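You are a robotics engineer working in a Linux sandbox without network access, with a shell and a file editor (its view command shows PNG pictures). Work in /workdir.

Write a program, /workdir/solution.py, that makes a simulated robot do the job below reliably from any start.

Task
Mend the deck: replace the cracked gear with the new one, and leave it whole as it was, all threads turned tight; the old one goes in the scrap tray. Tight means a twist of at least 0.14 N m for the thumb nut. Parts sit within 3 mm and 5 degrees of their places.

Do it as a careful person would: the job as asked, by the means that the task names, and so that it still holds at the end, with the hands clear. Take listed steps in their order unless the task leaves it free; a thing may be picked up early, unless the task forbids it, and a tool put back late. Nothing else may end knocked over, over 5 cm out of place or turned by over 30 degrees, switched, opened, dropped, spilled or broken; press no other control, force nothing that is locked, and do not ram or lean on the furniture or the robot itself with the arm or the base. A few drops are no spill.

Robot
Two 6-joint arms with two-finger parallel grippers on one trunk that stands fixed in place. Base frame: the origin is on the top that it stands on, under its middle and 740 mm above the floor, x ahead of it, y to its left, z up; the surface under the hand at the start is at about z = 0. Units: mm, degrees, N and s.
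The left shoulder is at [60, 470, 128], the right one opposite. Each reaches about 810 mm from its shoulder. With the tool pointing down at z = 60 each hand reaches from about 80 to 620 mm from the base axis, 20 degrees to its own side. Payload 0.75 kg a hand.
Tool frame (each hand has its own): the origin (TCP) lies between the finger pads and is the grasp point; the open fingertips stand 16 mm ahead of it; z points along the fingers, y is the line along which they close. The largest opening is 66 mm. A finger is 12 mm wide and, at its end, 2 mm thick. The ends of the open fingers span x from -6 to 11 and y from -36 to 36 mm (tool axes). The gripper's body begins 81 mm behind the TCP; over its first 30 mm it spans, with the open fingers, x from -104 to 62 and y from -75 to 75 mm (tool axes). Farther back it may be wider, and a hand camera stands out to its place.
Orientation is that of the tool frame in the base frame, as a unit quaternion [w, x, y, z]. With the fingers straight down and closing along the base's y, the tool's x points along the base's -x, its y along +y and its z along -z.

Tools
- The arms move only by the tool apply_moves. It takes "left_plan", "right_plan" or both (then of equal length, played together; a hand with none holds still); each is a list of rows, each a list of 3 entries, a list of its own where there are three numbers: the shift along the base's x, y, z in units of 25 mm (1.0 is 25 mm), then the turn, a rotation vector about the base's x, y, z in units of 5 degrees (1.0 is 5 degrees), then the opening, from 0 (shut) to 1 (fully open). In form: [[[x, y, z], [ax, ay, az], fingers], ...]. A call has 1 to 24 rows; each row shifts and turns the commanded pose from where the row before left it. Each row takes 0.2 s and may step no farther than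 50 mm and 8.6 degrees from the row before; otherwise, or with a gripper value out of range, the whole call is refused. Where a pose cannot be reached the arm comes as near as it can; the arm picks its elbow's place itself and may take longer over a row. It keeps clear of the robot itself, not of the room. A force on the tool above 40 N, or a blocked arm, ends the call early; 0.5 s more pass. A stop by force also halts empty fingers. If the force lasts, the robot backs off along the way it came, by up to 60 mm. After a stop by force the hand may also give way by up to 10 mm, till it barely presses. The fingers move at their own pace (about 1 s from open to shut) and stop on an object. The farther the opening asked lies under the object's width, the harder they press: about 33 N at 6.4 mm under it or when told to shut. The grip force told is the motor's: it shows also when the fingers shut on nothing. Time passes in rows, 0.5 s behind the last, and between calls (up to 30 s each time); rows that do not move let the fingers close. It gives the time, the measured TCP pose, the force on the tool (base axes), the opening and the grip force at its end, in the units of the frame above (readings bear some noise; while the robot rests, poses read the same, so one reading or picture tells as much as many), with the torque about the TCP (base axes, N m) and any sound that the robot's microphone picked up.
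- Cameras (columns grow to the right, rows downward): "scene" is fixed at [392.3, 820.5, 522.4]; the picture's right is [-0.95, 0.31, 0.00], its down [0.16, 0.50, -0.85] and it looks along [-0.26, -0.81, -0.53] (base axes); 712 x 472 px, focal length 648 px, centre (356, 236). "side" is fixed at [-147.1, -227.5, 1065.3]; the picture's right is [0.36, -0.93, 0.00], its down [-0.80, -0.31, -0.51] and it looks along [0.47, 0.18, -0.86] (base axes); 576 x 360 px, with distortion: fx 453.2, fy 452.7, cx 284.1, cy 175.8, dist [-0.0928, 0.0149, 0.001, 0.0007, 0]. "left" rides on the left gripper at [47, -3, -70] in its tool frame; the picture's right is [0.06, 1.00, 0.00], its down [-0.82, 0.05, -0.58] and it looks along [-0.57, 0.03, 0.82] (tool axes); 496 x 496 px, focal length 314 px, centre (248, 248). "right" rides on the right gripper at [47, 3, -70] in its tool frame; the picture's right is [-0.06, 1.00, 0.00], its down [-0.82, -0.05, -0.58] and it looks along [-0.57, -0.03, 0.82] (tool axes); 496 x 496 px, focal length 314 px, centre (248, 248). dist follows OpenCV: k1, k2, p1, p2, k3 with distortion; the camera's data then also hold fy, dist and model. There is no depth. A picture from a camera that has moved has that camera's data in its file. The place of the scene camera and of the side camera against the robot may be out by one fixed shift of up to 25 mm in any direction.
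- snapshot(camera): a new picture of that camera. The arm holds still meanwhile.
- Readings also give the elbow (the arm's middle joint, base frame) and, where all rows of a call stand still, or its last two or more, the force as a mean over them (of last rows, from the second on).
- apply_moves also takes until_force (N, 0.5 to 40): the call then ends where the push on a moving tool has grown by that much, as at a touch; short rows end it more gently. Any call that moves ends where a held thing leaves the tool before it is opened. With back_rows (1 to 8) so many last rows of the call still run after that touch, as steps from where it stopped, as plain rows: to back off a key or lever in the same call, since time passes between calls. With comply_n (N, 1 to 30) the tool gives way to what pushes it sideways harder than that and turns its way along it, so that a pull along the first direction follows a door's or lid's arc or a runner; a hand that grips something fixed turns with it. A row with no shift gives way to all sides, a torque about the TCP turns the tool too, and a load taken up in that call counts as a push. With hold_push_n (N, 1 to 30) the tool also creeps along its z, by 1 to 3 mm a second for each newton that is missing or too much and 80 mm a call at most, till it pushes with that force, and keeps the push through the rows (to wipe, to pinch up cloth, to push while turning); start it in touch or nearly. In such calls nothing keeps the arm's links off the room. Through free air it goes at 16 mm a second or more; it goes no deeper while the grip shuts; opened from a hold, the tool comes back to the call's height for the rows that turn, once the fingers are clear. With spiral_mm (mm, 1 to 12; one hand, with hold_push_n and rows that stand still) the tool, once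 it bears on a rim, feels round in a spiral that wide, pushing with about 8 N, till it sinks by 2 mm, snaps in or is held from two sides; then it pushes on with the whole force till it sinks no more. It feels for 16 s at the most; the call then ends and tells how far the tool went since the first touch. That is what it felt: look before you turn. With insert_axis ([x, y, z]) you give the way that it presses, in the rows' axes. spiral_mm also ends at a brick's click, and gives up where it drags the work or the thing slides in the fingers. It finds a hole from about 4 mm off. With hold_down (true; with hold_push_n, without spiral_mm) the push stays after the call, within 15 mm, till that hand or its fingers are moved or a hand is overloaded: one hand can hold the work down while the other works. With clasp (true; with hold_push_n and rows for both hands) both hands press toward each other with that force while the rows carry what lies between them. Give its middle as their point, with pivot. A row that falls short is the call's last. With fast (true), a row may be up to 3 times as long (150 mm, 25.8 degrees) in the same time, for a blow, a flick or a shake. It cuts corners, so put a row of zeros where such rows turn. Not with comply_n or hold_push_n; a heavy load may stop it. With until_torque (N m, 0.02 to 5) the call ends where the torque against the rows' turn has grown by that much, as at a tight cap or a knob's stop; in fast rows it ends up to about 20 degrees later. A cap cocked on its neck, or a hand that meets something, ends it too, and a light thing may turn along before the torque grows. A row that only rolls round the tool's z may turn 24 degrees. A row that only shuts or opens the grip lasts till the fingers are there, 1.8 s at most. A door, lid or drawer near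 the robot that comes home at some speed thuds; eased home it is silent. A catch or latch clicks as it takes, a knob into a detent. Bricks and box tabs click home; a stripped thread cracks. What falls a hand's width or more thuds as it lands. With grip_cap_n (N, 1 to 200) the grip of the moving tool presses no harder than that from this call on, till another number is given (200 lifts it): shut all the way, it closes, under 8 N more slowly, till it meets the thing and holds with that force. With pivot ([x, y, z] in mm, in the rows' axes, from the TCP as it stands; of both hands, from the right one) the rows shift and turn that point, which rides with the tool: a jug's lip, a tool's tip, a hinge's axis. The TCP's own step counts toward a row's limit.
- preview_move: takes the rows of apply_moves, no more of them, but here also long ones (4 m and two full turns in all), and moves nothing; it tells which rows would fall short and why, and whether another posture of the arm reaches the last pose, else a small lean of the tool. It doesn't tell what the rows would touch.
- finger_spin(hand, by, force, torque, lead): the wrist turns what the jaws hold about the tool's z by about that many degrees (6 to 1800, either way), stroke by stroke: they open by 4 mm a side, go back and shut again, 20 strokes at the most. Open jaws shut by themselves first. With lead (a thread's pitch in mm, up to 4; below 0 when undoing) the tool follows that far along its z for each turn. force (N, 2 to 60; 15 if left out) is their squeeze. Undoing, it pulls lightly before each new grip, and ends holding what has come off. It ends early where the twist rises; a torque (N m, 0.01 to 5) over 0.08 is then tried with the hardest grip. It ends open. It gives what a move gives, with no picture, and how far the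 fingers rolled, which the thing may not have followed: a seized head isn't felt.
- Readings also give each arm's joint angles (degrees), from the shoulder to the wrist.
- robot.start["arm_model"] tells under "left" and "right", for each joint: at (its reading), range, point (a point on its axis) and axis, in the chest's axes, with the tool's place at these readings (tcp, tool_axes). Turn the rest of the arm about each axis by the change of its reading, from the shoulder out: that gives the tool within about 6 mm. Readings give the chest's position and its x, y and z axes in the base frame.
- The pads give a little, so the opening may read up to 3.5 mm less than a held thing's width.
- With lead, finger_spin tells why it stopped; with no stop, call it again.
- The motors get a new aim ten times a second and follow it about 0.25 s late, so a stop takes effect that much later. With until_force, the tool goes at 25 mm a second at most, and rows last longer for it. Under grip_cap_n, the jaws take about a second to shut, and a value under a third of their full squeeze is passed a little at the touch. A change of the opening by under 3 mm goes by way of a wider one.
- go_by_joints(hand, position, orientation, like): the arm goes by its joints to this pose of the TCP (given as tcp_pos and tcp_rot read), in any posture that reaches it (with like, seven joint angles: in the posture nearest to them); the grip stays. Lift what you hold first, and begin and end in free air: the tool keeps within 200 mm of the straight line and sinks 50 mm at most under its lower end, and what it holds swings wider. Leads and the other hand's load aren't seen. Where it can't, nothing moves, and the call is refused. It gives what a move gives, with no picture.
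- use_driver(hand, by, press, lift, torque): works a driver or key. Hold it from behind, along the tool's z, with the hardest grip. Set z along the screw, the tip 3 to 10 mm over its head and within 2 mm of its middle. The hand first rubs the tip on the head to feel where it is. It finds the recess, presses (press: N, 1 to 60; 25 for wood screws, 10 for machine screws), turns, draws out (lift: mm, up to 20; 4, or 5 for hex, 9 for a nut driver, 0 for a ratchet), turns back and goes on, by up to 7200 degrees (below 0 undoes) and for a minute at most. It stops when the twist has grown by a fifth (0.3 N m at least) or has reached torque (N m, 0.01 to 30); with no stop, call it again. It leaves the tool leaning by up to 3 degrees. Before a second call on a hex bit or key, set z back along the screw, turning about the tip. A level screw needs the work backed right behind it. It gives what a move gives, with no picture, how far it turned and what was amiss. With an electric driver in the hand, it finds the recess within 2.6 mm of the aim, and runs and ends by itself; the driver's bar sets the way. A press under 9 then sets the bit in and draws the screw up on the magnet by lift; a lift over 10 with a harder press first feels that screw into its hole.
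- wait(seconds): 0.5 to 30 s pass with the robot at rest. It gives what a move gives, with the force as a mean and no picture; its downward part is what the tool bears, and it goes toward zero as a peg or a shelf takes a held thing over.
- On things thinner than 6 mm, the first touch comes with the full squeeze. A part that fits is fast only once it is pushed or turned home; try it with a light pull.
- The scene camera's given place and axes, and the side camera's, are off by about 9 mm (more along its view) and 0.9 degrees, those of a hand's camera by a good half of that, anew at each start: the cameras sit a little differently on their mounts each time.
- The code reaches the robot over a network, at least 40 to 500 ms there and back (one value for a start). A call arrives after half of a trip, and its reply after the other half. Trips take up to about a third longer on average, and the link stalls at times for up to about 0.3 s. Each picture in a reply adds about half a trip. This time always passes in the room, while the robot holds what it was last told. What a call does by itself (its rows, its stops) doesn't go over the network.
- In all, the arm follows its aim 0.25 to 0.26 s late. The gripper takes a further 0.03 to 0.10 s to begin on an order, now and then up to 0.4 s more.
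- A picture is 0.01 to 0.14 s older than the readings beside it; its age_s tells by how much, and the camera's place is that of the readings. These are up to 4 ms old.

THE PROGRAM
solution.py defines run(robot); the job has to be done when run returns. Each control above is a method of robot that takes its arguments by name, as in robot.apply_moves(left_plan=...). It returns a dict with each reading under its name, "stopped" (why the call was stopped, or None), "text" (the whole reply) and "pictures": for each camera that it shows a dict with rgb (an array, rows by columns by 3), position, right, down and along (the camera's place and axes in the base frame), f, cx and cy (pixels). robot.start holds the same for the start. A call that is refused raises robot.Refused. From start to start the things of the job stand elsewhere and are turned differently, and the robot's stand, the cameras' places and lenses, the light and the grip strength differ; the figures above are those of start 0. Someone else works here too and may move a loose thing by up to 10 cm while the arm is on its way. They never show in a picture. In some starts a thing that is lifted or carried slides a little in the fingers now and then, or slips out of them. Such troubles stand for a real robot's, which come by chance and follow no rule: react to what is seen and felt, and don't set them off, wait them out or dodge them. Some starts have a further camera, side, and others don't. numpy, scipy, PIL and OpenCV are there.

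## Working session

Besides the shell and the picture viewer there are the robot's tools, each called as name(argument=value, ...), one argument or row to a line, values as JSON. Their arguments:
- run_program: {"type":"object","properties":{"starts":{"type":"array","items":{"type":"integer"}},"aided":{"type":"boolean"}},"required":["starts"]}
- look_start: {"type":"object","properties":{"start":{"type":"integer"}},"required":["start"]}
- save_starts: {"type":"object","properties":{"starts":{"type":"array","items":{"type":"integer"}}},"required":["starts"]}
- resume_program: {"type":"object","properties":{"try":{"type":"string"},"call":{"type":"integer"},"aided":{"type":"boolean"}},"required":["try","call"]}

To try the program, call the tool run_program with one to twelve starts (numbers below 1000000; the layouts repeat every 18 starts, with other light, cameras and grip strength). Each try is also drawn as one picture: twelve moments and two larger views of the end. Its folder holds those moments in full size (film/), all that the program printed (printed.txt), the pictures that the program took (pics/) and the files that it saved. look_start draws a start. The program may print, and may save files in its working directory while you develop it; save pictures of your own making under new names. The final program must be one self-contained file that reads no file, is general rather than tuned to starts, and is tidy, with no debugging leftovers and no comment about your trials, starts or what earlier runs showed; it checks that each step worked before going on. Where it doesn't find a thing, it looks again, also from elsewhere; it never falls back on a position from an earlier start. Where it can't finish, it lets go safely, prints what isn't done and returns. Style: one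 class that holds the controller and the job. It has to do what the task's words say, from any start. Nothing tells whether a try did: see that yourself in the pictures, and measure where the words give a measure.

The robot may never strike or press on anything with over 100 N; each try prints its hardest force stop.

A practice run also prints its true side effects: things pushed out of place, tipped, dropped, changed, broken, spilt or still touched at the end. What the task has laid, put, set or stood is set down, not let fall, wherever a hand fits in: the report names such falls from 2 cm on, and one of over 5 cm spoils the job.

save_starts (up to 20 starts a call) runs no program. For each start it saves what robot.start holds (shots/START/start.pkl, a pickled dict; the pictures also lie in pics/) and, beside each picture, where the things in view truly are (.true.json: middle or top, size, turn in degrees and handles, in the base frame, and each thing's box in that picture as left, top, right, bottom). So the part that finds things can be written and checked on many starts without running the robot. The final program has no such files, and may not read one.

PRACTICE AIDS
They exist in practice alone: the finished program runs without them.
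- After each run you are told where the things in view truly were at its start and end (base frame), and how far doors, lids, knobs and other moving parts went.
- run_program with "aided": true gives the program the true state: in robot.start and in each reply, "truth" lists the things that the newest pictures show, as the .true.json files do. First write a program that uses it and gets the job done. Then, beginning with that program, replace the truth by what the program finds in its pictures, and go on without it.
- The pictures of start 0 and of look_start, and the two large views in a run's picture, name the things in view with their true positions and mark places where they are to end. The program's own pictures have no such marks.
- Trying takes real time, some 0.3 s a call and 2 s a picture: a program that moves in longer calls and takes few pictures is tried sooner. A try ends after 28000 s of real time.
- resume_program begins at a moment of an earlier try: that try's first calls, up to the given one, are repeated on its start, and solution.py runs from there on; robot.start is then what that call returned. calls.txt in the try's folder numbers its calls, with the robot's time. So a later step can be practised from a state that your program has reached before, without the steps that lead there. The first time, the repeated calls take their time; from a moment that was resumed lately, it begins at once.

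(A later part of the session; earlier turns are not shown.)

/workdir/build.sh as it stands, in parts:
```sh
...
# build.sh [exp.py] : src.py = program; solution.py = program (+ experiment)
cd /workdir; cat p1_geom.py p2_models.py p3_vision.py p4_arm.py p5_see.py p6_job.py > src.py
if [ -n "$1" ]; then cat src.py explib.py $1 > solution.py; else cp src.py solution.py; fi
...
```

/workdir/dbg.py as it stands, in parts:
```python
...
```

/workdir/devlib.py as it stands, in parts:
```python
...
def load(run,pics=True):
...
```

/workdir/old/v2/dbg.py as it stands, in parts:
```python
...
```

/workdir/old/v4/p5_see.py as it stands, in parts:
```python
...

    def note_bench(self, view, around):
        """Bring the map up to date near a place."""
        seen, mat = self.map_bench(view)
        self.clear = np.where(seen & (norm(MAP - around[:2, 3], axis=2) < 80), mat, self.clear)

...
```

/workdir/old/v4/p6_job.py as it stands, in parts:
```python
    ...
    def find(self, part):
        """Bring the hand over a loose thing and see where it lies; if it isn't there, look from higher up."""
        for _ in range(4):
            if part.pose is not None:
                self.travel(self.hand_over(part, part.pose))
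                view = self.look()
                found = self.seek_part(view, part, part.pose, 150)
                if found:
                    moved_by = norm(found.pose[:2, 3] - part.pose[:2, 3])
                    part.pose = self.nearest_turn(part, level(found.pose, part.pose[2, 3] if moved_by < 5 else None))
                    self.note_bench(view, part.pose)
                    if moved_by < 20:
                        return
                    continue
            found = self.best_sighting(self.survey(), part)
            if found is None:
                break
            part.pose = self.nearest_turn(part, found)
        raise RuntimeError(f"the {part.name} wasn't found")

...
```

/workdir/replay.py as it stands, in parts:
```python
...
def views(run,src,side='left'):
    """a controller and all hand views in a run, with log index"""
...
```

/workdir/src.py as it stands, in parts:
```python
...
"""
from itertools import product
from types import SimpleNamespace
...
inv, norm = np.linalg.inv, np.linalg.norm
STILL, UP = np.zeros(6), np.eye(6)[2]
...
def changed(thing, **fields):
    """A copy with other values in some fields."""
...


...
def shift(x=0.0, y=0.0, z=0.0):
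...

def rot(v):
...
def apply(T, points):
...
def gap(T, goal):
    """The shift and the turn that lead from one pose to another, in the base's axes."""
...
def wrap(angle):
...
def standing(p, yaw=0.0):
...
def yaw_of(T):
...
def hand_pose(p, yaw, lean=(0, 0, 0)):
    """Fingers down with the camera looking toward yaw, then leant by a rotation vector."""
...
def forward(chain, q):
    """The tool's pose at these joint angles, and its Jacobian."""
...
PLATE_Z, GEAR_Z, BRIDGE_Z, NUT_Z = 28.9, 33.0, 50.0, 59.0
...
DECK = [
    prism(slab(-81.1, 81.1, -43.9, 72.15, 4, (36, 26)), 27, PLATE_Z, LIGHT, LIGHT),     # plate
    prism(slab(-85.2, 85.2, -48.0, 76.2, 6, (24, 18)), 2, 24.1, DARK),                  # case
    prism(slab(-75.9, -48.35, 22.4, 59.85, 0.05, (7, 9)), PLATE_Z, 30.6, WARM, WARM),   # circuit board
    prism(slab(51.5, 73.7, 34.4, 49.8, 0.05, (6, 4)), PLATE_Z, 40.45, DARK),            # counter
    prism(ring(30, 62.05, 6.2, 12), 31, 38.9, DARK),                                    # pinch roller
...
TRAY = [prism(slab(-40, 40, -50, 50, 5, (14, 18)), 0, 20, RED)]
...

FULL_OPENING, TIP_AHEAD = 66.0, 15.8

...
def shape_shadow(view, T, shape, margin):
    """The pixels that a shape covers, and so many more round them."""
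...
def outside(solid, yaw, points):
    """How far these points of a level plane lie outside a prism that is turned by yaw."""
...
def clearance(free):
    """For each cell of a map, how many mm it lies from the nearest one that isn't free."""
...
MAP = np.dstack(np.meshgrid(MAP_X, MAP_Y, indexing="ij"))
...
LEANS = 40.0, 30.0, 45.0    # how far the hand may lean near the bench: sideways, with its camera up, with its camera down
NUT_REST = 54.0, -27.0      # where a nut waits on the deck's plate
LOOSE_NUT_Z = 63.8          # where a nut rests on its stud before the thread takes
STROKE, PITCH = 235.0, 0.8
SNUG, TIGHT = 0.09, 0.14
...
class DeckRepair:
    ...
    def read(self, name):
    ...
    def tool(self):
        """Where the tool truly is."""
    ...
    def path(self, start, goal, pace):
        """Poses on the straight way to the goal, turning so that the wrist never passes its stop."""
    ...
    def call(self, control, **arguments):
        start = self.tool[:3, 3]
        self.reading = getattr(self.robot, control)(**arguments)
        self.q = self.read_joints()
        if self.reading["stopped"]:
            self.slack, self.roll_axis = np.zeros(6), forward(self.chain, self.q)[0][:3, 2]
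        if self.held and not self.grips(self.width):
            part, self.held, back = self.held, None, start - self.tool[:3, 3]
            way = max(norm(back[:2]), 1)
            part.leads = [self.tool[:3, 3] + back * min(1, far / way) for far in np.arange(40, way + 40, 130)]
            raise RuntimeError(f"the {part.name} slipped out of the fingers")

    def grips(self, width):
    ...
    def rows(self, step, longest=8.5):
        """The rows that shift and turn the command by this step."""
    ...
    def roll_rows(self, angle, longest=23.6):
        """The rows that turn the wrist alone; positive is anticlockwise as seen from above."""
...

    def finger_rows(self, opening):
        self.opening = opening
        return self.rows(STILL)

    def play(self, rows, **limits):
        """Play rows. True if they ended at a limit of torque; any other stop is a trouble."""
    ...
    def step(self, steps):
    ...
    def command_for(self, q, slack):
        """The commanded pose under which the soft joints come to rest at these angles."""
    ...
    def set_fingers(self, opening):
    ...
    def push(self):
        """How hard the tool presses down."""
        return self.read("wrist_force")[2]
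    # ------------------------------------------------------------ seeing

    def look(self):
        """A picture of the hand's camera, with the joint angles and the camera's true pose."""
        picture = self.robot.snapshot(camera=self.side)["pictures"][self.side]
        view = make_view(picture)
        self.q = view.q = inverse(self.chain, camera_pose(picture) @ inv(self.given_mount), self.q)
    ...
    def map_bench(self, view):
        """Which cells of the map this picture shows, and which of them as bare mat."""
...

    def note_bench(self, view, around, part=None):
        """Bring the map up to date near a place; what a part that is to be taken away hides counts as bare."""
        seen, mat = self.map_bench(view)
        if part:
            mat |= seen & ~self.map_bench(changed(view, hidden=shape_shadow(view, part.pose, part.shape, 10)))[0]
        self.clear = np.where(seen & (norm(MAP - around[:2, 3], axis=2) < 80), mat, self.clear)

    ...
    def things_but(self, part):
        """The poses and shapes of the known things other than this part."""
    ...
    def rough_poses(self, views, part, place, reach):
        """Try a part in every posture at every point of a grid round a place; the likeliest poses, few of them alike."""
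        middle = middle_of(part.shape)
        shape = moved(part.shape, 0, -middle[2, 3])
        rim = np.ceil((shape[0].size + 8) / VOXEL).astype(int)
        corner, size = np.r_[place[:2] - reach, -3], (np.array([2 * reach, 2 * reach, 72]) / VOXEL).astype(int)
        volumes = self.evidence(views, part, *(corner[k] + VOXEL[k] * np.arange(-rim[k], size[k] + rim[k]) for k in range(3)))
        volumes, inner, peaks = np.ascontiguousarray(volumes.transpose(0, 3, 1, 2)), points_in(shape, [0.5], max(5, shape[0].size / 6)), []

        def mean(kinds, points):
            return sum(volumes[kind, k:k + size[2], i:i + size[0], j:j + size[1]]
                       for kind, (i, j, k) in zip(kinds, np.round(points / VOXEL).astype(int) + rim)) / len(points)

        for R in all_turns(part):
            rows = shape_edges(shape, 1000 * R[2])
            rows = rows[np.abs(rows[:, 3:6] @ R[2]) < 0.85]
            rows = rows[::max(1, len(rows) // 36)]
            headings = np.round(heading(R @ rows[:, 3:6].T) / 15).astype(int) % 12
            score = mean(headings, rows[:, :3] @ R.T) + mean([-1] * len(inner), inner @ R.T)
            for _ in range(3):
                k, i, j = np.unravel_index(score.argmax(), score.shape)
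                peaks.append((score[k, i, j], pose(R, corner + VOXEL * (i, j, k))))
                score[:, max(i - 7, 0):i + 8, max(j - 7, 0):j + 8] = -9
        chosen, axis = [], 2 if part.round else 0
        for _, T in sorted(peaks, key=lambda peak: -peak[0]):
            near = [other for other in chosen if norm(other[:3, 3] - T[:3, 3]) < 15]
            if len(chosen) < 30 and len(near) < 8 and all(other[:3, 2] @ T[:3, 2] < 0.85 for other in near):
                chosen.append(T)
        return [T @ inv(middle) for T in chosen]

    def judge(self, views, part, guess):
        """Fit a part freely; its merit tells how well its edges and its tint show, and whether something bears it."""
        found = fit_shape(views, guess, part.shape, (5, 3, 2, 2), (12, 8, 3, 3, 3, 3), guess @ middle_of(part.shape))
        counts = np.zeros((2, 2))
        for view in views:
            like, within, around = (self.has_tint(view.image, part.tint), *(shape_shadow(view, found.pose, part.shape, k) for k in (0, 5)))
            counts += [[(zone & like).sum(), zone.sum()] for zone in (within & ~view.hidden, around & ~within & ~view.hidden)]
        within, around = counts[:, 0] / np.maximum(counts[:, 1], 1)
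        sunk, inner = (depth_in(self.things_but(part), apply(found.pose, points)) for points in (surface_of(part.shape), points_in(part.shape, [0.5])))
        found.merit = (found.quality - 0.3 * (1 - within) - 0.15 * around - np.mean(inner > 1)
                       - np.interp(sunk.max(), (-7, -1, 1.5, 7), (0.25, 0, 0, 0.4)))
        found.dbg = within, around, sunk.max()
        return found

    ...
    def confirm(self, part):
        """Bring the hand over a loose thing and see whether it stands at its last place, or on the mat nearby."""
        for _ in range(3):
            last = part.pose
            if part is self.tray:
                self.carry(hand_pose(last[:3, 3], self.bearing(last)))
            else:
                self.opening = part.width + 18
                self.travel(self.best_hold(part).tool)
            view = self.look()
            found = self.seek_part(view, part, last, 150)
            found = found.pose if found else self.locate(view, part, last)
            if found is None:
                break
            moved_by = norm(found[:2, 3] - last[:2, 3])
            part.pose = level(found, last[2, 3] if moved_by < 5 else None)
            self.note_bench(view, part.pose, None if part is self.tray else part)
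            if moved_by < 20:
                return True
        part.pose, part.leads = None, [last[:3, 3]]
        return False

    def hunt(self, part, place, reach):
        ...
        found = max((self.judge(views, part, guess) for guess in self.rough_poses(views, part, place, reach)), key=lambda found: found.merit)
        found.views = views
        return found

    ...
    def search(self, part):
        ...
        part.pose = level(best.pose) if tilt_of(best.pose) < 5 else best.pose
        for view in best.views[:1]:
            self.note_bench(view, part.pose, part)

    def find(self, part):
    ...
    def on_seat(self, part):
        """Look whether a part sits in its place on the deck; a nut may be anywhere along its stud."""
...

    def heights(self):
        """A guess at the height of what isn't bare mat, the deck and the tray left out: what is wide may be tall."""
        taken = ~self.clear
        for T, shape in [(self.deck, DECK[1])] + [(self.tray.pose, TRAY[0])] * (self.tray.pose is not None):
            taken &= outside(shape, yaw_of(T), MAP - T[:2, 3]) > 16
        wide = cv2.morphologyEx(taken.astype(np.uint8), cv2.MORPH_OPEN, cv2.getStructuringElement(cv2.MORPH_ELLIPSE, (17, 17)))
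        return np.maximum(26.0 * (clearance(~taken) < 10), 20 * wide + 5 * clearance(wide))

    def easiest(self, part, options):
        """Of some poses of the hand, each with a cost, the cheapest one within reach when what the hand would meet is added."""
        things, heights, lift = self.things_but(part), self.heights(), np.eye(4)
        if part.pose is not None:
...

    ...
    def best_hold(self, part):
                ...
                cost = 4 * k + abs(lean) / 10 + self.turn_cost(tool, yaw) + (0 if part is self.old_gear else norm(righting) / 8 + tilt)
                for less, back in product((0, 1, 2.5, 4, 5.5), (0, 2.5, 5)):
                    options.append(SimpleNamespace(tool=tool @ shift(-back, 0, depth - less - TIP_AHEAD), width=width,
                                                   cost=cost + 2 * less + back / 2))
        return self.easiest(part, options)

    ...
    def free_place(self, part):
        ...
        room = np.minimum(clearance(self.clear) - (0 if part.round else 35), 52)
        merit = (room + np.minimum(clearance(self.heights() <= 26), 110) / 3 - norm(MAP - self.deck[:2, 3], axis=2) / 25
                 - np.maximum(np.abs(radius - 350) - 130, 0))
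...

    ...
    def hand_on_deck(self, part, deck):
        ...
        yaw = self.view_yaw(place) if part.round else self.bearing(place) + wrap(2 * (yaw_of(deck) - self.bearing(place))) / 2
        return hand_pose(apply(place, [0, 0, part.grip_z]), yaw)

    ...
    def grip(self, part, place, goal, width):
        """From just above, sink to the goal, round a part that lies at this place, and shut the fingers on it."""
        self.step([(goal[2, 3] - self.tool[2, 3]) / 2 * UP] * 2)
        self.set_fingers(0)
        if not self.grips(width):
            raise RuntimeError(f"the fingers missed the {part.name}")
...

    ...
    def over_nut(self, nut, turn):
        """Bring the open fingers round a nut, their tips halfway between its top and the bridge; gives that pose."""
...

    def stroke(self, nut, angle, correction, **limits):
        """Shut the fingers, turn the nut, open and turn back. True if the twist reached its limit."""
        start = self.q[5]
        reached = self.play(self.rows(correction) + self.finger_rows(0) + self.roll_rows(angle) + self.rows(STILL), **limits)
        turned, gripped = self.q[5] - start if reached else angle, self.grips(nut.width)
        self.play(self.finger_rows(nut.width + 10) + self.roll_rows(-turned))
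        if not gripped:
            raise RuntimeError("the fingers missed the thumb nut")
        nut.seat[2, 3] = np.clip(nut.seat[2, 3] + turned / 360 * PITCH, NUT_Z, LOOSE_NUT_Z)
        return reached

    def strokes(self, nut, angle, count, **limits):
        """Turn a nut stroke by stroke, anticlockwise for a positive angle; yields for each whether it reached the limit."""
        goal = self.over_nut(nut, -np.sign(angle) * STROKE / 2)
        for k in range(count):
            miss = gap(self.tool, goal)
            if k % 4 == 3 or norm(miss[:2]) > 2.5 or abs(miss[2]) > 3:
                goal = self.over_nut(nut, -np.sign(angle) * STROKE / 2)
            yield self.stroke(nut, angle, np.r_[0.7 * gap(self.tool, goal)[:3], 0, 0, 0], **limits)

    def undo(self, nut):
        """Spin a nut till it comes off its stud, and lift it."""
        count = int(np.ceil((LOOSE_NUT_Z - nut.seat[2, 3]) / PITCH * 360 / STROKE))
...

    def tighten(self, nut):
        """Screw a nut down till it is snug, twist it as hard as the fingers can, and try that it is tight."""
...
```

```bash
cd /workdir && ls runs | tail -15; cat an58.py; grep -n "stroke\|!!" runs/027_start30/trace.txt | tail -42 | cut -c1-220
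```

```text
025_start22
025_start23
025_start25
025_start26
025_start28
025_start29
025_start32
025_start34
026_start18
026_start20
026_start30
026_start35
026_start36
026_start42
027_start30
from dbg import *
from devlib import load
import sys
for run in sys.argv[2:]:
  L=load(run); o=''
  for i,(n,kw,r) in enumerate(L):
    if i<int(sys.argv[1]): continue
    if n=='snapshot' and r.get('truth'):
        d=[t for t in r['truth'] if t['name']=='tape deck']
        if d:
            D=standing(d[0]['centre'],d[0]['yaw']); s=' '.join('%s%.0f/z%.0f'%('AB'[int(apply(inv(D),t['centre'])[0]>0)],wrap(t['yaw']-d[0]['yaw']),t['centre'][2]) for t in r['truth'] if t['name']=='thumb nut' and t['centre'][2]>60)
            if s!=globals().get('last'): o+='\n%d %s deck %.0f: '%(i,s,d[0]['yaw'])
            last=s
    if n=='apply_moves' and 'until_torque' in kw:
        o+=' [%.0f lim %.2f %s Tz %.2f z%.0f w%.1f]'%(r['left_joint angles'][6]-q0,kw['until_torque'],'STOP' if r['stopped'] else '',r['left_wrist_torque'][2],r['left_tcp_pos'][2],r['left_gripper_width'])
    if 'left_joint angles' in r: q0=r['left_joint angles'][6]
  print(run,o)
89:  53 t148 stroke thumb nut 235.00 [0.14 0.01 0.45 0.   0.   0.  ] -> False [289.34 176.92  81.25]F[-1.1, 0.5, -0.6] Tz0.01 w28.8
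140:  86 t215 stroke thumb nut 235.00 [0.72 0.58 1.18 0.   0.   0.  ] -> False [291.15  73.81  79.17]F[1.1, -3.8, -0.1] Tz-0.02 w28.8
141:  88 t222 stroke thumb nut 235.00 [-0.37 -0.77  1.13  0.    0.    0.  ] -> False [289.04  74.31  80.  ]F[-0.5, -0.1, -0.1] Tz0.0 w28.8
142:  90 t229 stroke thumb nut 235.00 [ 1.11 -1.13  0.55  0.    0.    0.  ] -> False [290.09  73.46  81.66]F[0.3, -0.7, -1.2] Tz0.0 w28.8
147:  95 t242 stroke thumb nut 235.00 [-0.82  0.25  0.33  0.    0.    0.  ] -> False [288.41  73.66  81.23]F[0.7, -0.1, -1.0] Tz-0.01 w28.8
148:  97 t250 stroke thumb nut 235.00 [0.06 0.41 0.04 0.   0.   0.  ] -> False [288.2   74.32  81.4 ]F[1.3, 0.5, 0.2] Tz-0.02 w28.8
149:  99 t257 stroke thumb nut 235.00 [ 0.21 -0.06 -0.08  0.    0.    0.  ] -> False [288.14  75.06  82.19]F[-0.2, 0.1, -0.7] Tz0.0 w28.8
150: 101 t264 stroke thumb nut 235.00 [ 0.25 -0.57 -0.63  0.    0.    0.  ] -> False [287.89  74.06  82.84]F[-1.0, 0.6, 0.0] Tz0.02 w28.8
153: 104 t272 stroke thumb nut 235.00 [-0.25  0.12 -0.31  0.    0.    0.  ] -> False [288.09  74.05  83.12]F[0.4, -0.5, 0.0] Tz-0.01 w28.8
154: 106 t280 stroke thumb nut 235.00 [-0.58  0.58 -0.5   0.    0.    0.  ] -> False [287.69  73.93  82.54]F[0.3, -0.4, 0.8] Tz-0.01 w28.8
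155: 108 t287 stroke thumb nut 235.00 [-0.3   0.66 -0.09  0.    0.    0.  ] -> False [288.09  74.43  82.04]F[0.4, -1.5, 0.4] Tz0.01 w28.8
471: 285 t660 stroke thumb nut -235.00 [0.27 0.35 0.76 0.   0.   0.  ] -> False [288.62 179.3   80.8 ]F[-0.2, 0.2, -0.3] Tz0.0 w28.8
472: 287 t667 stroke thumb nut -235.00 [ 0.26 -0.22  1.45  0.    0.    0.  ] -> False [288.1  181.58  80.68]F[-2.0, 2.0, -0.4] Tz0.0 w28.6
477: 292 t680 stroke thumb nut -235.00 [ 0.1  0.5 -0.2  0.   0.   0. ] -> False [288.4  181.01  82.24]F[2.2, -1.1, 0.1] Tz0.02 w28.8
480: 295 t688 stroke thumb nut -235.00 [-0.06 -0.55  0.19  0.    0.    0.  ] -> False [286.88 180.79  81.74]F[-1.0, 0.5, 0.3] Tz-0.02 w28.8
481: 297 t695 stroke thumb nut -235.00 [ 1.29 -0.05  0.46  0.    0.    0.  ] -> False [287.93 181.84  81.7 ]F[-0.9, 2.1, 0.0] Tz-0.02 w28.8
482: 299 t702 stroke thumb nut -235.00 [ 0.56 -0.79  0.49  0.    0.    0.  ] -> False [288.55 181.62  81.81]F[0.0, -0.3, -0.7] Tz-0.01 w28.8
483: 301 t710 stroke thumb nut -235.00 [ 0.12 -0.63  0.41  0.    0.    0.  ] -> False [288.49 180.4   82.76]F[0.2, -0.2, -0.6] Tz0.02 w28.6
489: 307 t724 stroke thumb nut -235.00 [-0.01  0.04 -0.6   0.    0.    0.  ] -> False [286.86 182.8   81.19]F[-0.3, 0.7, -0.6] Tz0.03 w28.8
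490: 309 t731 stroke thumb nut -235.00 [ 0.68 -0.96  0.03  0.    0.    0.  ] -> False [286.69 181.47  80.75]F[-0.7, 0.1, -0.5] Tz0.02 w28.8
491:   !! stopped in row 7 (left hand): the torque grew by the amount asked; the commanded pose is now the measured one ['stopped in row 7 (left hand): the torque grew by the amount asked; the commanded pose is now the m
492: 311 t736 stroke thumb nut -235.00 [ 0.79 -0.04  0.34  0.    0.    0.  ] -> True [286.46 183.28  81.01]F[-1.3, 1.1, -0.2] Tz0.01 w28.8
497: 316 t745 stroke thumb nut -40 [-0.04  0.46  1.01  0.    0.    0.  ] -> False [287.8  183.48  78.38]F[-0.1, 0.7, -0.3] Tz-0.01 w28.8
498:   !! stopped in row 5 (left hand): the torque grew by the amount asked; the commanded pose is now the measured one ['stopped in row 5 (left hand): the torque grew by the amount asked; the commanded pose is now the m
499: 318 t748 stroke thumb nut -40 [-0.29 -1.17  1.48  0.    0.    0.  ] -> True [290.13 185.08  78.69]F[0.3, -1.6, -0.3] Tz0.0 w28.8
503:   !! stopped in row 5 (left hand): the torque grew by the amount asked; the commanded pose is now the measured one ['stopped in row 5 (left hand): the torque grew by the amount asked; the commanded pose is now the m
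504: 322 t755 stroke thumb nut -30 [-0.07  0.21 -0.47  0.    0.    0.  ] -> True [286.67 181.28  80.44]F[0.7, -1.0, 1.6] Tz-0.01 w28.8
579: 368 t839 stroke thumb nut -235.00 [-0.25 -0.13 -1.22  0.    0.    0.  ] -> False [289.33  79.44  75.2 ]F[2.4, -1.6, 2.0] Tz0.0 w28.8
588: 375 t854 stroke thumb nut -235.00 [ 0.73 -0.21 -1.26  0.    0.    0.  ] -> False [288.6   78.46  75.63]F[1.3, -1.9, -0.2] Tz0.0 w28.8
592: 379 t865 stroke thumb nut -235.00 [0.03 0.59 0.24 0.   0.   0.  ] -> False [286.12  78.64  79.63]F[2.6, -2.6, -1.1] Tz0.03 w29.0
596: 383 t876 stroke thumb nut -235.00 [-0.25  0.19 -0.66  0.    0.    0.  ] -> False [283.33  81.61  80.89]F[1.9, -1.5, -0.5] Tz0.01 w28.8
597: 385 t884 stroke thumb nut -235.00 [-0.35 -0.7   1.36  0.    0.    0.  ] -> False [283.58  80.75  81.63]F[0.6, -2.1, -1.5] Tz-0.02 w28.8
598: 387 t891 stroke thumb nut -235.00 [-0.52 -0.1   0.84  0.    0.    0.  ] -> False [282.8   80.58  82.81]F[2.2, -3.2, -0.3] Tz0.0 w29.2
599: 389 t899 stroke thumb nut -235.00 [0.02 0.02 0.02 0.   0.   0.  ] -> False [281.83  79.89  82.6 ]F[1.6, -1.0, -0.2] Tz0.02 w28.8
607: 397 t917 stroke thumb nut -235.00 [-0.09 -0.17 -1.14  0.    0.    0.  ] -> False [282.11  85.76  75.19]F[3.0, -2.1, 3.8] Tz-0.02 w28.8
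615: 405 t936 stroke thumb nut -235.00 [-0.51  0.68 -1.2   0.    0.    0.  ] -> False [278.85  83.49  76.18]F[1.9, -1.7, -0.6] Tz0.01 w28.8
622:   !! stopped in row 8 (left hand): the torque grew by the amount asked; the commanded pose is now the measured one ['stopped in row 8 (left hand): the torque grew by the amount asked; the commanded pose is now the m
623: 412 t950 stroke thumb nut -235.00 [ 0.19  0.62 -0.87  0.    0.    0.  ] -> True [275.77  85.55  83.67]F[-0.6, 1.2, -0.3] Tz0.04 w28.8
629: 418 t961 stroke thumb nut -40 [ 0.44 -0.15  1.4   0.    0.    0.  ] -> False [275.63  87.19  80.84]F[-1.2, 2.1, -0.3] Tz0.04 w28.8
635: 424 t973 stroke thumb nut -40 [ 0.56 -0.66  0.68  0.    0.    0.  ] -> False [273.63  85.65  78.87]F[-0.9, 2.2, -0.9] Tz0.04 w28.8
640:   !! stopped in row 4 (left hand): the torque grew by the amount asked; the commanded pose is now the measured one ['stopped in row 4 (left hand): the torque grew by the amount asked; the commanded pose is now the m
641: 429 t981 stroke thumb nut -30 [-0.03  0.71 -0.72  0.    0.    0.  ] -> True [274.02  83.41  81.81]F[0.4, -0.1, -0.1] Tz0.0 w28.4
```

```bash
cd /workdir && cat > an59.py <<'E'
from dbg import *
from devlib import load
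import sys
L=load(sys.argv[1])
for i in range(int(sys.argv[2]),int(sys.argv[3])):
    n,kw,r=L[i]
    if n=='snapshot':
        d=[t for t in r['truth'] if t['name']=='tape deck']
        if d:
            D=standing(d[0]['centre'],d[0]['yaw']); print(i,'snap',' '.join('%s%.0f/z%.0f'%('AB'[int(apply(inv(D),t['centre'])[0]>0)],wrap(t['yaw']-d[0]['yaw']),t['centre'][2]) for t in r['truth'] if t['name']=='thumb nut'),d[0]['yaw'])
    elif n=='apply_moves':
        P=kw['left_plan']
        print(i,'t%.1f'%r['time'],len(P),'rot',[round(5*p[1][2]) for p in P][:8],'open',sorted({round(66*p[2]) for p in P}),kw.get('until_torque',''),'q5 %.1f'%r['left_joint angles'][6],'Tz',r['left_wrist_torque'][2],'w',r['left_gripper_width'],r['left_grasp_force'],'z',r['left_tcp_pos'][2],'STOP' if r['stopped'] else '')
E
python3 an59.py 027_start30 308 326; echo; python3 an59.py 027_start30 408 434
```

```text
308 t727.6 13 rot [0, 0, -23, -23, -23, -23, -23, -23] open [0, 29] 0.09 q5 -118.0 Tz 0.0 w 18.8 33.5 z 82.8 
309 t731.0 11 rot [0, 23, 23, 23, 23, 23, 23, 23] open [29]  q5 116.5 Tz 0.02 w 28.8 0.1 z 82.6 
310 t733.7 13 rot [0, 0, -23, -23, -23, -23, -23, -23] open [0, 29] 0.09 q5 53.6 Tz -0.09 w 18.8 33.0 z 82.6 STOP
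311 t735.9 4 rot [0, 21, 21, 21] open [29]  q5 118.2 Tz 0.01 w 28.8 0.1 z 82.9 
312 snap A-180/z65 B-179/z36 -90.0
313 t738.6 5 rot [0, 0, 0, 0, 0] open [29]  q5 117.7 Tz 0.0 w 28.8 0.1 z 85.0 
314 t740.6 5 rot [0, 0, 0, 0, 0] open [29]  q5 116.8 Tz -0.01 w 28.8 0.0 z 80.8 
315 t742.8 5 rot [0, 0, -20, -20, 0] open [0, 29] 0.28 q5 78.0 Tz 0.23 w 18.6 33.2 z 80.7 
316 t744.6 3 rot [0, 20, 20] open [29]  q5 116.7 Tz -0.01 w 28.8 0.1 z 80.2 
317 t746.7 5 rot [0, 0, -20, -20, 0] open [0, 29] 0.28 q5 97.4 Tz -0.13 w 18.8 33.1 z 80.4 STOP
318 t748.3 2 rot [0, 19] open [29]  q5 117.8 Tz 0.0 w 28.8 0.0 z 80.5 
319 snap A165/z65 B-179/z36 -90.0
320 t751.1 5 rot [-1, 0, 0, 0, 0] open [29]  q5 117.7 Tz 0.01 w 28.8 0.0 z 82.9 
321 t753.1 5 rot [0, 0, -15, -15, 0] open [0, 29] 0.161 q5 109.7 Tz -0.18 w 18.8 32.4 z 82.2 STOP
322 t754.7 2 rot [0, 8] open [29]  q5 118.8 Tz -0.01 w 28.8 0.1 z 82.2 
323 t758.2 12 rot [0, 0, -8, -8, -8, -8, -8, -8] open [29]  q5 51.6 Tz -0.01 w 28.8 0.2 z 115.0 
324 snap A153/z65 B-179/z36 -90.0

408 t940.4 5 rot [0, 0, 0, 0, 0] open [29]  q5 117.0 Tz -0.07 w 28.8 0.0 z 85.5 
409 t942.4 5 rot [0, 0, 0, 0, 0] open [29]  q5 117.1 Tz -0.02 w 28.8 0.1 z 85.6 
410 t944.4 5 rot [0, 0, 0, 0, 0] open [29]  q5 117.2 Tz 0.0 w 28.8 0.0 z 83.9 
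411 t947.1 13 rot [0, 0, -23, -23, -23, -23, -23, -23] open [0, 29] 0.09 q5 28.3 Tz -0.12 w 18.8 33.5 z 82.4 STOP
412 t949.9 5 rot [0, 22, 22, 22, 22] open [29]  q5 118.9 Tz 0.04 w 28.8 0.1 z 85.3 
413 snap A153/z65 B177/z65 -95.0
414 t952.6 5 rot [-1, 0, 0, 0, 0] open [29]  q5 117.9 Tz -0.01 w 28.8 0.1 z 82.4 
415 t954.6 5 rot [0, 0, 0, 0, 0] open [29]  q5 117.2 Tz -0.01 w 28.8 0.1 z 79.1 
416 t956.6 5 rot [0, 0, 0, 0, 0] open [29]  q5 117.2 Tz -0.01 w 28.8 0.2 z 80.6 
417 t959.2 5 rot [0, 0, -20, -20, 0] open [0, 29] 0.28 q5 78.6 Tz 0.22 w 18.8 33.6 z 79.6 
418 t961.0 3 rot [0, 20, 20] open [29]  q5 116.7 Tz 0.04 w 28.8 0.0 z 82.4 
419 snap A153/z65 B153/z65 -95.0
420 t963.9 5 rot [0, 0, 0, 0, 0] open [29]  q5 117.0 Tz 0.01 w 28.8 0.1 z 88.2 
421 t965.9 5 rot [0, 0, 0, 0, 0] open [29]  q5 117.3 Tz -0.01 w 28.8 0.1 z 84.8 
422 t967.8 5 rot [0, 0, 0, 0, 0] open [29]  q5 117.3 Tz -0.01 w 28.8 0.0 z 81.5 
423 t970.4 5 rot [0, 0, -20, -20, 0] open [0, 29] 0.28 q5 78.9 Tz 0.17 w 18.8 32.7 z 80.7 
424 t972.6 3 rot [0, 20, 20] open [29]  q5 117.2 Tz 0.04 w 28.8 0.1 z 80.4 
425 snap A153/z65 B152/z65 -95.0
426 t975.5 5 rot [0, 0, 0, 0, 0] open [29]  q5 117.3 Tz 0.02 w 28.8 0.1 z 86.2 
427 t977.5 5 rot [0, 0, 0, 0, 0] open [29]  q5 117.3 Tz 0.02 w 28.8 0.0 z 83.8 
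428 t979.5 5 rot [0, 0, -15, -15, 0] open [0, 29] 0.161 q5 112.5 Tz -0.18 w 18.4 32.6 z 83.2 STOP
429 t981.1 2 rot [0, 5] open [29]  q5 118.5 Tz 0.0 w 28.4 0.0 z 83.3 
430 t984.5 12 rot [0, 0, -7, -7, -7, -7, -7, -7] open [29]  q5 55.2 Tz -0.01 w 28.4 0.1 z 112.7 
431 snap A152/z65 B162/z65 -95.0
```

```bash
cd /workdir && cat > an60.py <<'E'
from dbg import *
from devlib import load
import sys,glob,os
def tw(r):
    z=Rotation.from_quat(np.roll(r['left_tcp_rot'],-1)).as_matrix()[:,2]; return -np.dot(z,r['left_wrist_torque'])
for run in sorted(glob.glob('runs/023*'))+['runs/027_start30']:
    run=os.path.basename(run)
    try: L=load(run)
    except Exception as e: print(run,'no log'); continue
    A=[(tw(r),r['left_wrist_torque'][2]) for n,kw,r in L if n=='apply_moves' and 'left_plan' in kw and r['left_gripper_width']>25 and r['left_tcp_pos'][2]<100]
    G=[r['left_grasp_force'] for n,kw,r in L if n=='apply_moves' and 'left_plan' in kw and 17<r['left_gripper_width']<20]
    S=[round(tw(r),2) for n,kw,r in L if n=='apply_moves' and 'left_plan' in kw and 16<r['left_gripper_width']<21 and not r['stopped'] and tw(r)>.08 and r['left_tcp_pos'][2]<95]
    A=np.array(A); print(run,'open twist',A.mean(0),A.std(0),np.abs(A).max(0),'grip',np.median(G),S)
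E
python3 an60.py; grep -n "def tighten" -A22 old/v4/p6_job.py
```

```text
023_start27 open twist [-0. -0.] [0.02 0.02] [0.06 0.06] grip 33.0 [np.float64(0.22), np.float64(0.09), np.float64(0.08), np.float64(0.22), np.float64(0.22), np.float64(0.21), np.float64(0.19), np.float64(0.19)]
023_start28 open twist [-0.   -0.01] [0.02 0.02] [0.05 0.05] grip 33.0 [np.float64(0.21), np.float64(0.13), np.float64(0.21), np.float64(0.16), np.float64(0.19), np.float64(0.12), np.float64(0.27), np.float64(0.22), np.float64(0.17), np.float64(0.18)]
023_start29 open twist [0. 0.] [0.02 0.02] [0.07 0.07] grip 33.0 [np.float64(0.25), np.float64(0.14), np.float64(0.18), np.float64(0.17), np.float64(0.17), np.float64(0.16), np.float64(0.13), np.float64(0.25)]
023_start30 open twist [-0. -0.] [0.02 0.02] [0.06 0.06] grip 33.0 []
023_start31 open twist [-0. -0.] [0.02 0.02] [0.08 0.09] grip 33.0 [np.float64(0.08), np.float64(0.18), np.float64(0.17), np.float64(0.19), np.float64(0.19), np.float64(0.08), np.float64(0.29), np.float64(0.21), np.float64(0.26), np.float64(0.23)]
023_start32 open twist [-0.  0.] [0.02 0.02] [0.1  0.09] grip 33.0 [np.float64(0.21), np.float64(0.26), np.float64(0.25), np.float64(0.18), np.float64(0.33), np.float64(0.22), np.float64(0.19), np.float64(0.2)]
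023_start33 open twist [-0. -0.] [0.03 0.03] [0.08 0.08] grip 33.0 []
023_start34 open twist [-0.  0.] [0.02 0.02] [0.05 0.05] grip 33.1 [np.float64(0.17), np.float64(0.24), np.float64(0.13), np.float64(0.21), np.float64(0.14), np.float64(0.16), np.float64(0.24)]
023_start35 open twist [-0. -0.] [0.02 0.02] [0.05 0.05] grip 33.0 []
027_start30 open twist [0. 0.] [0.02 0.02] [0.07 0.07] grip 33.0 [np.float64(0.23), np.float64(0.22), np.float64(0.17)]
371:    def tighten(self, nut):
372-        """Screw a nut down till it is snug, twist it as hard as the fingers can, and try that it is tight."""
373-        if not any(self.strokes(nut, -STROKE, 14, until_torque=SNUG)):
374-            raise RuntimeError("a thumb nut doesn't run down its stud")
375-        nut.seat[2, 3] = NUT_Z
376-        list(self.strokes(nut, -40, 2, until_torque=2 * TIGHT))
377-        if not any(self.strokes(nut, -30, 3, until_torque=1.15 * TIGHT)):
378-            raise RuntimeError("a thumb nut isn't tight enough")
379-        if not self.on_seat(nut):
380-            raise RuntimeError("a thumb nut doesn't sit on the bridge")
381-
382-    # ------------------------------------------------------------ the steps of the job
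383-
384-    def make_room(self):
385-        """If the hand can't work well on the deck, draw it by its bridge a little way over bare mat."""
386-        def unease(way):
387-            radii = [self.radius(shift(*way) @ self.deck @ shift(x)) - spare for x, spare in ((-STUD_X, 0), (0, 12), (STUD_X, 0))]
388-            return 3 * max(0, WORK_RADII[0] - min(radii)) + max(0, max(radii) - WORK_RADII[1]) + norm(way) / 3
389-
390-        def under(way, margin):
391-            return outside(DECK[1], yaw_of(self.deck), MAP - self.deck[:2, 3] - way) < margin
392-
393-        taken = ~self.clear & ~under(0, 20)
```

```bash
cd /workdir && mkdir -p old/v5 && cp p*.py explib.py old/v5/ && python3 - <<'E'
import re
def sub(f,a,b,n=1):
    s=open(f).read(); assert s.count(a)==n,(f,a,s.count(a)); open(f,'w').write(s.replace(a,b))
# 2: roll axis
sub('p4_arm.py','self.slack, self.roll_axis = np.zeros(6), forward(self.chain, self.q)[0][:3, 2]','self.slack, self.roll_axis = np.zeros(6), self.command_for(self.q, 0)[:3, 2]')
sub('p4_arm.py','''    def finger_rows(self, opening):
''','''    def roll_back(self, angle, opening):
        """Open the fingers and undo a turn of the wrist; the tool's wobble on the way tells how to correct the turns' axis."""
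        axis = self.tool[:3, 2]
        self.play(self.finger_rows(opening) + self.roll_rows(-angle))
        if abs(angle) > 90:
            cone = rot(-self.roll_axis * angle) - np.eye(3)
            aim = self.roll_axis + np.r_[np.linalg.solve(cone[:2, :2], (axis - self.tool[:3, 2])[:2]), 0] / 2
            self.roll_axis = aim / norm(aim)

    def finger_rows(self, opening):
''')
sub('p4_arm.py','''        return self.read("wrist_force")[2]
''','''        return self.read("wrist_force")[2]

    @property
    def twist(self):
        """How hard the tool twists clockwise, as seen from above."""
        return -self.read("wrist_torque") @ self.tool[:3, 2]
''')
sub('p4_arm.py','NUT_REST = 54.0, -27.0','NUT_REST = 54.0, -30.0')
# 1: tightening
s=open('p6_job.py').read()
a=s.index('    def stroke(self'); b=s.index('    def undo(self')
s=s[:a]+'''    def stroke(self, nut, angle, correction, **limits):
        """Shut the fingers, turn the nut, open and turn back. Gives the twist at the turn's end, or the limit that ended it."""
        start = self.q[5]
        reached = self.play(self.rows(correction) + self.finger_rows(0) + self.roll_rows(angle) + self.rows(STILL) * 2, **limits)
        turned, twist = (self.q[5] - start, limits["until_torque"]) if reached else (angle, self.twist)
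        gripped = self.grips(nut.width)
        self.roll_back(turned, nut.width + 10)
        if not gripped:
            raise RuntimeError("the fingers missed the thumb nut")
        nut.seat[2, 3] = np.clip(nut.seat[2, 3] + turned / 360 * PITCH, NUT_Z, LOOSE_NUT_Z)
        return twist

    def strokes(self, nut, angle, count, **limits):
        """Turn a nut stroke by stroke, anticlockwise for a positive angle; yields the twist of each."""
        goal = self.over_nut(nut, -np.sign(angle) * STROKE / 2)
        for k in range(count):
            miss = gap(self.tool, goal)
            if k % 4 == 3 or norm(miss[:2]) > 2.5 or abs(miss[2]) > 3:
                goal = self.over_nut(nut, -np.sign(angle) * STROKE / 2)
            yield self.stroke(nut, angle, np.r_[0.7 * gap(self.tool, goal)[:3], 0, 0, 0], **limits)

'''+s[b:]
a=s.index('    def tighten(self'); b=s.index('    # ------------------------------------------------------------ the steps of the job')
s=s[:a]+'''    def tighten(self, nut):
        """Screw a nut down till it is snug, then twist it till the fingers slip on it at more than the twist asked."""
        if not any(twist >= SNUG for twist in self.strokes(nut, -STROKE, 14, until_torque=SNUG)):
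            self.on_seat(nut)
            self.undo(nut)
            raise RuntimeError("a thumb nut doesn't run down its stud")
        nut.seat[2, 3] = NUT_Z
        # These strokes have no limit of torque: at such a stop the wrist springs back, and that loosens the nut.
        hard = (twist for twist in self.strokes(nut, -35, 8) if twist > 1.15 * TIGHT)
        if len(list(islice(hard, 2))) < 2:
            raise RuntimeError("a thumb nut isn't tight enough")
        if not self.on_seat(nut) or nut.seat[2, 3] > NUT_Z:
            raise RuntimeError("a thumb nut doesn't sit on the bridge")

'''+s[b:]
open('p6_job.py','w').write(s)
sub('p1_geom.py','from itertools import product','from itertools import islice, product')
# 3: grip
sub('p6_job.py','''        self.step([(goal[2, 3] - self.tool[2, 3]) / 2 * UP] * 2)
        self.set_fingers(0)
''','''        for _ in range(3):
            rest = self.tool[2, 3] - goal[2, 3]
            if rest > 1 and self.push < 4:
                self.step([-rest / 2 * UP] * 2 + [STILL])
        self.set_fingers(0)
''')
# 4
sub('p6_job.py','return hand_pose(apply(place, [0, 0, part.grip_z]), yaw)','return hand_pose(apply(place, [0, 0, part.grip_z]), yaw) @ shift(-PAD_X)')
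sub('p6_job.py','''                for less, back in product((0, 1, 2.5, 4, 5.5), (0, 2.5, 5)):
                    options.append(SimpleNamespace(tool=tool @ shift(-back, 0, depth - less - TIP_AHEAD), width=width,
                                                   cost=cost + 2 * less + back / 2))''','''                for less, aside in product((0, 1, 2.5, 4, 5.5), (0, -2, 2.5)):
                    options.append(SimpleNamespace(tool=tool @ shift(-PAD_X - aside, 0, depth - less - TIP_AHEAD), width=width,
                                                   cost=cost + 2 * less + abs(aside) / 2))''')
sub('p2_models.py','FULL_OPENING, TIP_AHEAD = 66.0, 15.8','FULL_OPENING = 66.0\nTIP_AHEAD, PAD_X = 15.8, 2.0    # in the tool\'s frame: the z of the fingertips, and the x of the pads\' middle')
# 5
sub('p6_job.py','''    def heights(self):
        """A guess at the height of what isn't bare mat, the deck and the tray left out: what is wide may be tall."""
        taken = ~self.clear
        for T, shape in [(self.deck, DECK[1])] + [(self.tray.pose, TRAY[0])] * (self.tray.pose is not None):
            taken &= outside(shape, yaw_of(T), MAP - T[:2, 3]) > 16
''','''    def heights(self, part):
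        """A guess at the height of what isn't bare mat, but for the deck, the tray and this part: what is wide may be tall."""
        taken = ~self.clear
        for T, solid in (self.deck, DECK[1]), (self.tray.pose, TRAY[0]), (part.pose, part.shape[0]):
            if T is not None:
                taken &= outside(solid, yaw_of(T), MAP - T[:2, 3]) > 16
''')
sub('p6_job.py','self.things_but(part), self.heights(), np.eye(4)','self.things_but(part), self.heights(part), np.eye(4)')
sub('p6_job.py','clearance(self.heights() <= 26)','clearance(self.heights(part) <= 26)')
sub('p6_job.py','self.note_bench(view, part.pose, None if part is self.tray else part)','self.note_bench(view, part.pose)')
sub('p6_job.py','''        for view in best.views[:1]:
            self.note_bench(view, part.pose, part)
''','''        self.note_bench(best.view, part.pose)
''')
sub('p6_job.py','''        found.views = views
        return found''','''        return changed(found, view=views[0])''')
sub('p5_see.py','''    def note_bench(self, view, around, part=None):
        """Bring the map up to date near a place; what a part that is to be taken away hides counts as bare."""
        seen, mat = self.map_bench(view)
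        if part:
            mat |= seen & ~self.map_bench(changed(view, hidden=shape_shadow(view, part.pose, part.shape, 10)))[0]
''','''    def note_bench(self, view, around):
        """Bring the map up to date near a place."""
        seen, mat = self.map_bench(view)
''')
sub('p5_see.py','''        found.dbg = within, around, sunk.max()
''','')
E
./build.sh exp13.py && grep -n "heights(\|note_bench(" src.py; sed -n 1,60p an55.py
```

```text
800:    def note_bench(self, view, around):
1069:            self.note_bench(view, part.pose)
1113:        self.note_bench(best.view, part.pose)
1161:    def heights(self, part):
1172:        things, heights, lift = self.things_but(part), self.heights(part), np.eye(4)
1255:        merit = (room + np.minimum(clearance(self.heights(part) <= 26), 110) / 3 - norm(MAP - self.deck[:2, 3], axis=2) / 25
1384:            self.note_bench(view, place)
from an50 import *
res={**pickle.load(open('rough0.pkl','rb')),**pickle.load(open('rough1.pkl','rb'))}
np.set_printoptions(precision=0,suppress=True)
DeckRepair.can_reach=lambda j,g:True
lean=lambda T:rotvec(inv(hand_pose([0,0,0],yaw_and_lean(T)[0]))@T)
for s in S:
    if (s['name'],'H') not in res: continue
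    j,part,H,C=setup(s); others(j,s)
    F=[f for f in res[s['name'],'H']+res[s['name'],'C'] if f.err[0]<6 and abs(f.err[1])<16]
    if not F: continue
    T=max(F,key=lambda f:f.quality).pose; part.pose=level(T) if tilt_of(T)<5 else T; j.note_bench(H[0],T,part)
    t=time.time(); h=j.best_hold(part); dt=time.time()-t
    j.held,j.width=part,h.width; j.in_hand=inv(h.tool)@(turned_to(part.pose,h.tool[:3,1]) if part.round else part.pose); z=T[2,3]; part.pose=None
    pl=j.free_place(part); t=time.time(); g=j.best_laying(pl,j.bearing(pl))
    print(s['name'],'tilt %3d z%3d'%(tilt_of(T),z),'cost %5.1f w %4.1f'%(h.cost,h.width),'lean',lean(h.tool),'mid',(j.in_hand@middle_of(part.shape))[:3,3],'-> lean',lean(g),'tilt %.0f'%tilt_of(g@j.in_hand),'%.1f %.1f s'%(dt,time.time()-t))
```

run_program(
  starts=[35,18],
  aided=true,
)

```text
start 35: the program ran to its end; ended at 685 s after 374 calls; force stops 0; side effects: none; picture: runs/028_start35/film.png
truly, at the start (base frame, mm): tape deck middle [287.0, 230.0, 34.0], turned -113.0 degrees; reel hub middle [310.0, 243.0, 41.0], turned -113.0 degrees; reel hub middle [294.0, 204.0, 41.0], turned -113.0 degrees; gear middle [203.0, 435.0, 8.0], turned -23.0 degrees; gear bridge middle [274.0, 236.0, 55.0], turned -113.0 degrees; thumb nut middle [295.0, 283.0, 65.0], turned -113.0 degrees; thumb nut middle [254.0, 188.0, 65.0], turned -113.0 degrees; cracked gear middle [274.0, 236.0, 41.0], turned -113.0 degrees; scrap tray top [279.0, 23.0, 4.0], turned -83.0 degrees; leaflet middle [498.0, 324.0, 133.0], turned -88.0 degrees; keypad case middle [246.0, -360.0, 13.0], turned -90.0 degrees; leaflet middle [515.0, -255.0, 133.0], turned -90.0 degrees; switch board middle [246.0, -235.0, 6.0], turned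 -87.0 degrees; top frame middle [246.0, -115.0, 13.0], turned -92.0 degrees
truly, at the end (base frame, mm): tape deck middle [280.0, 239.0, 34.0], turned -114.0 degrees; reel hub middle [303.0, 251.0, 41.0], turned -114.0 degrees; reel hub middle [286.0, 213.0, 41.0], turned -114.0 degrees; gear middle [267.0, 244.0, 41.0], turned -31.0 degrees; gear bridge middle [268.0, 245.0, 54.0], turned 66.0 degrees; thumb nut middle [288.0, 292.0, 65.0], turned 35.0 degrees; thumb nut middle [246.0, 197.0, 65.0], turned 38.0 degrees; cracked gear middle [276.0, 26.0, 12.0], turned -154.0 degrees; scrap tray top [279.0, 23.0, 4.0], turned -83.0 degrees; scrap tray middle [279.0, 23.0, 10.0], turned -83.0 degrees; keypad case middle [246.0, -360.0, 13.0], turned -90.0 degrees; leaflet middle [515.0, -255.0, 133.0], turned -90.0 degrees; leaflet middle [498.0, 324.0, 133.0], turned -88.0 degrees; switch board middle [246.0, -235.0, 6.0], turned -87.0 degrees; top frame middle [246.0, -115.0, 13.0], turned -92.0 degrees
The deck is mended.

start 18: the program ran to its end; ended at 737 s after 432 calls; force stops 1, the hardest at 48 N; side effects: none; picture: runs/028_start18/film.png
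truly, at the start (base frame, mm): tape deck middle [109.0, 300.0, 34.0], turned -86.0 degrees; reel hub middle [124.0, 322.0, 41.0], turned -86.0 degrees; reel hub middle [126.0, 280.0, 41.0], turned -86.0 degrees; gear middle [361.0, 340.0, 8.0], turned 158.0 degrees; gear bridge middle [95.0, 299.0, 55.0], turned -86.0 degrees; thumb nut middle [91.0, 351.0, 65.0], turned -86.0 degrees; thumb nut middle [99.0, 247.0, 65.0], turned -86.0 degrees; cracked gear middle [95.0, 299.0, 41.0], turned -86.0 degrees; scrap tray top [144.0, 92.0, 4.0], turned 124.0 degrees; leaflet middle [515.0, -255.0, 133.0], turned -90.0 degrees; keypad case middle [246.0, -360.0, 13.0], turned -90.0 degrees; leaflet middle [509.0, 228.0, 133.0], turned -90.0 degrees; switch board middle [246.0, -235.0, 6.0], turned -87.0 degrees; scrap tray middle [144.0, 92.0, 10.0], turned 124.0 degrees
truly, at the end (base frame, mm): tape deck middle [119.0, 272.0, 34.0], turned -87.0 degrees; reel hub middle [134.0, 294.0, 41.0], turned -87.0 degrees; reel hub middle [136.0, 252.0, 41.0], turned -87.0 degrees; gear middle [105.0, 272.0, 41.0], turned -19.0 degrees; gear bridge middle [106.0, 271.0, 54.0], turned -88.0 degrees; thumb nut middle [103.0, 323.0, 65.0], turned -147.0 degrees; thumb nut middle [108.0, 219.0, 65.0], turned 65.0 degrees; cracked gear middle [142.0, 93.0, 12.0], turned -167.0 degrees; scrap tray top [144.0, 92.0, 4.0], turned 124.0 degrees; scrap tray middle [144.0, 92.0, 10.0], turned 124.0 degrees; leaflet middle [515.0, -255.0, 133.0], turned -90.0 degrees; keypad case middle [246.0, -360.0, 13.0], turned -90.0 degrees; switch board middle [246.0, -235.0, 6.0], turned -87.0 degrees; leaflet middle [509.0, 228.0, 133.0], turned -90.0 degrees; top frame middle [246.0, -115.0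, 13.0], turned -92.0 degrees
Trouble: the arm was stopped (stopped in row 1 (left hand): the force on the tool passed its limit at 48 N (the readings are from after the stop)).
The deck is mended.
```

```bash
cd /workdir && python3 an58.py 200 028_start35 028_start18 | grep -v "^$" | sed 's/\[-23[0-9] lim 0.09  Tz[^]]*\]/./g' | cut -c1-200 | tail -32; grep -n "RAISED\|!!" runs/028_start18/trace.txt | cut -c1-150; grep "stroke.* -35 " runs/028_start*/trace.txt | cut -c1-170
```

```text
256 A-179/z84 deck -113: 
258 A-179/z83 deck -113: 
267 A-179/z70 deck -113:  .
275 A-53/z70 deck -113:  . .
282 A-163/z68 deck -112:  . . . .
291 A-19/z66 deck -112:  . . [-65 lim 0.09 STOP Tz -0.17 z82 w18.7]
298 A158/z65 deck -112: 
304 A148/z65 deck -112: 
318 A148/z65 B-178/z84 deck -112: 
320 A148/z65 B-178/z83 deck -112: 
331 A149/z65 B-177/z70 deck -113:  . . .
343 A148/z65 B-160/z68 deck -113:  . . . .
352 A149/z65 B-16/z66 deck -114:  . . [-70 lim 0.09 STOP Tz -0.12 z80 w18.7]
362 A149/z65 B168/z65 deck -114: 
369 A149/z65 B152/z65 deck -114: 
028_start18 
203  deck -85: 
314 A-26/z100 deck -85: 
316 A-25/z80 deck -85: 
323 A-25/z70 deck -85:  . . .
335 A-9/z68 deck -86:  . . . .
344 A134/z66 deck -86:  . . [-56 lim 0.09 STOP Tz -0.09 z80 w18.7]
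351 A-33/z65 deck -86: 
357 A-60/z65 deck -86: 
374 A-60/z65 B-174/z83 deck -86: 
376 A-60/z65 B-174/z84 deck -86: 
385 A-60/z65 B-175/z70 deck -86:  . . .
397 A-60/z65 B-159/z68 deck -86:  .
402 A-60/z65 B-33/z68 deck -86:  . . .
410 A-60/z65 B-14/z66 deck -87:  . . [-72 lim 0.09 STOP Tz -0.12 z79 w18.7]
417 A-60/z65 B174/z65 deck -87: 
427 A-60/z65 B152/z65 deck -87: 
150:   !! stopped in row 1 (left hand): the force on the tool passed its limit at 48 N (the readings are from after the stop); the commanded pose is n
151:  91 t170 set_fingers RAISED the arm was stopped (stopped in row 1 (left hand): the force on the tool passed its limit at 48 N (the readings are f
152:  91 t170 release RAISED the arm was stopped (stopped in row 1 (left hand): the force on the tool passed its limit at 48 N (the readings are from 
153:  91 t170 set_down RAISED the arm was stopped (stopped in row 1 (left hand): the force on the tool passed its limit at 48 N (the readings are from
564:   !! stopped in row 5 (left hand): the torque grew by the amount asked; the commanded pose is now the measured one ['stopped in row 5 (left hand)
653:   !! stopped in row 7 (left hand): the torque grew by the amount asked; the commanded pose is now the measured one ['stopped in row 7 (left hand)
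runs/028_start18/trace.txt: 353 t597 stroke thumb nut -35 [-0.34 -0.   -0.51  0.    0.    0.  ] -> 0.20 [107.75 320.19  80.67]F[0.3, -1.0, -0.2] Tz0.03 w28.9
runs/028_start18/trace.txt: 355 t600 stroke thumb nut -35 [ 0.5  -0.01 -0.05  0.    0.    0.  ] -> 0.26 [108.91 320.12  80.85]F[0.2, 0.6, 0.0] Tz-0.02 w28.5
runs/028_start18/trace.txt: 421 t721 stroke thumb nut -35 [ 0.1  -0.08 -0.25  0.    0.    0.  ] -> 0.21 [113.3  219.09  79.93]F[-0.6, -1.0, 0.2] Tz0.01 w28.9
runs/028_start18/trace.txt: 423 t725 stroke thumb nut -35 [0.52 0.25 0.45 0.   0.   0.  ] -> 0.15 [113.4  220.12  79.69]F[-0.4, 0.1, -0.1] Tz0.02 w28.9
runs/028_start18/trace.txt: 425 t728 stroke thumb nut -35 [ 0.45 -0.47  0.62  0.    0.    0.  ] -> 0.17 [114.91 219.95  79.73]F[0.0, 0.5, 1.6] Tz-0.02 w28.5
runs/028_start35/trace.txt: 300 t548 stroke thumb nut -35 [-0.1   0.07 -0.65  0.    0.    0.  ] -> 0.24 [285.72 288.83  81.55]F[1.1, -0.3, 0.1] Tz0.01 w28.5
runs/028_start35/trace.txt: 302 t551 stroke thumb nut -35 [ 0.29  0.2  -0.49  0.    0.    0.  ] -> 0.22 [286.21 288.53  81.33]F[0.2, 0.4, 1.1] Tz0.01 w28.9
runs/028_start35/trace.txt: 365 t672 stroke thumb nut -35 [-0.02  0.36 -0.68  0.    0.    0.  ] -> 0.25 [242.27 196.33  79.78]F[-0.6, 0.1, -0.1] Tz-0.02 w28.9
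runs/028_start35/trace.txt: 367 t675 stroke thumb nut -35 [ 0.29 -0.2   0.47  0.    0.    0.  ] -> 0.19 [242.92 196.33  80.07]F[-0.3, 0.4, -0.5] Tz-0.01 w28.9
```

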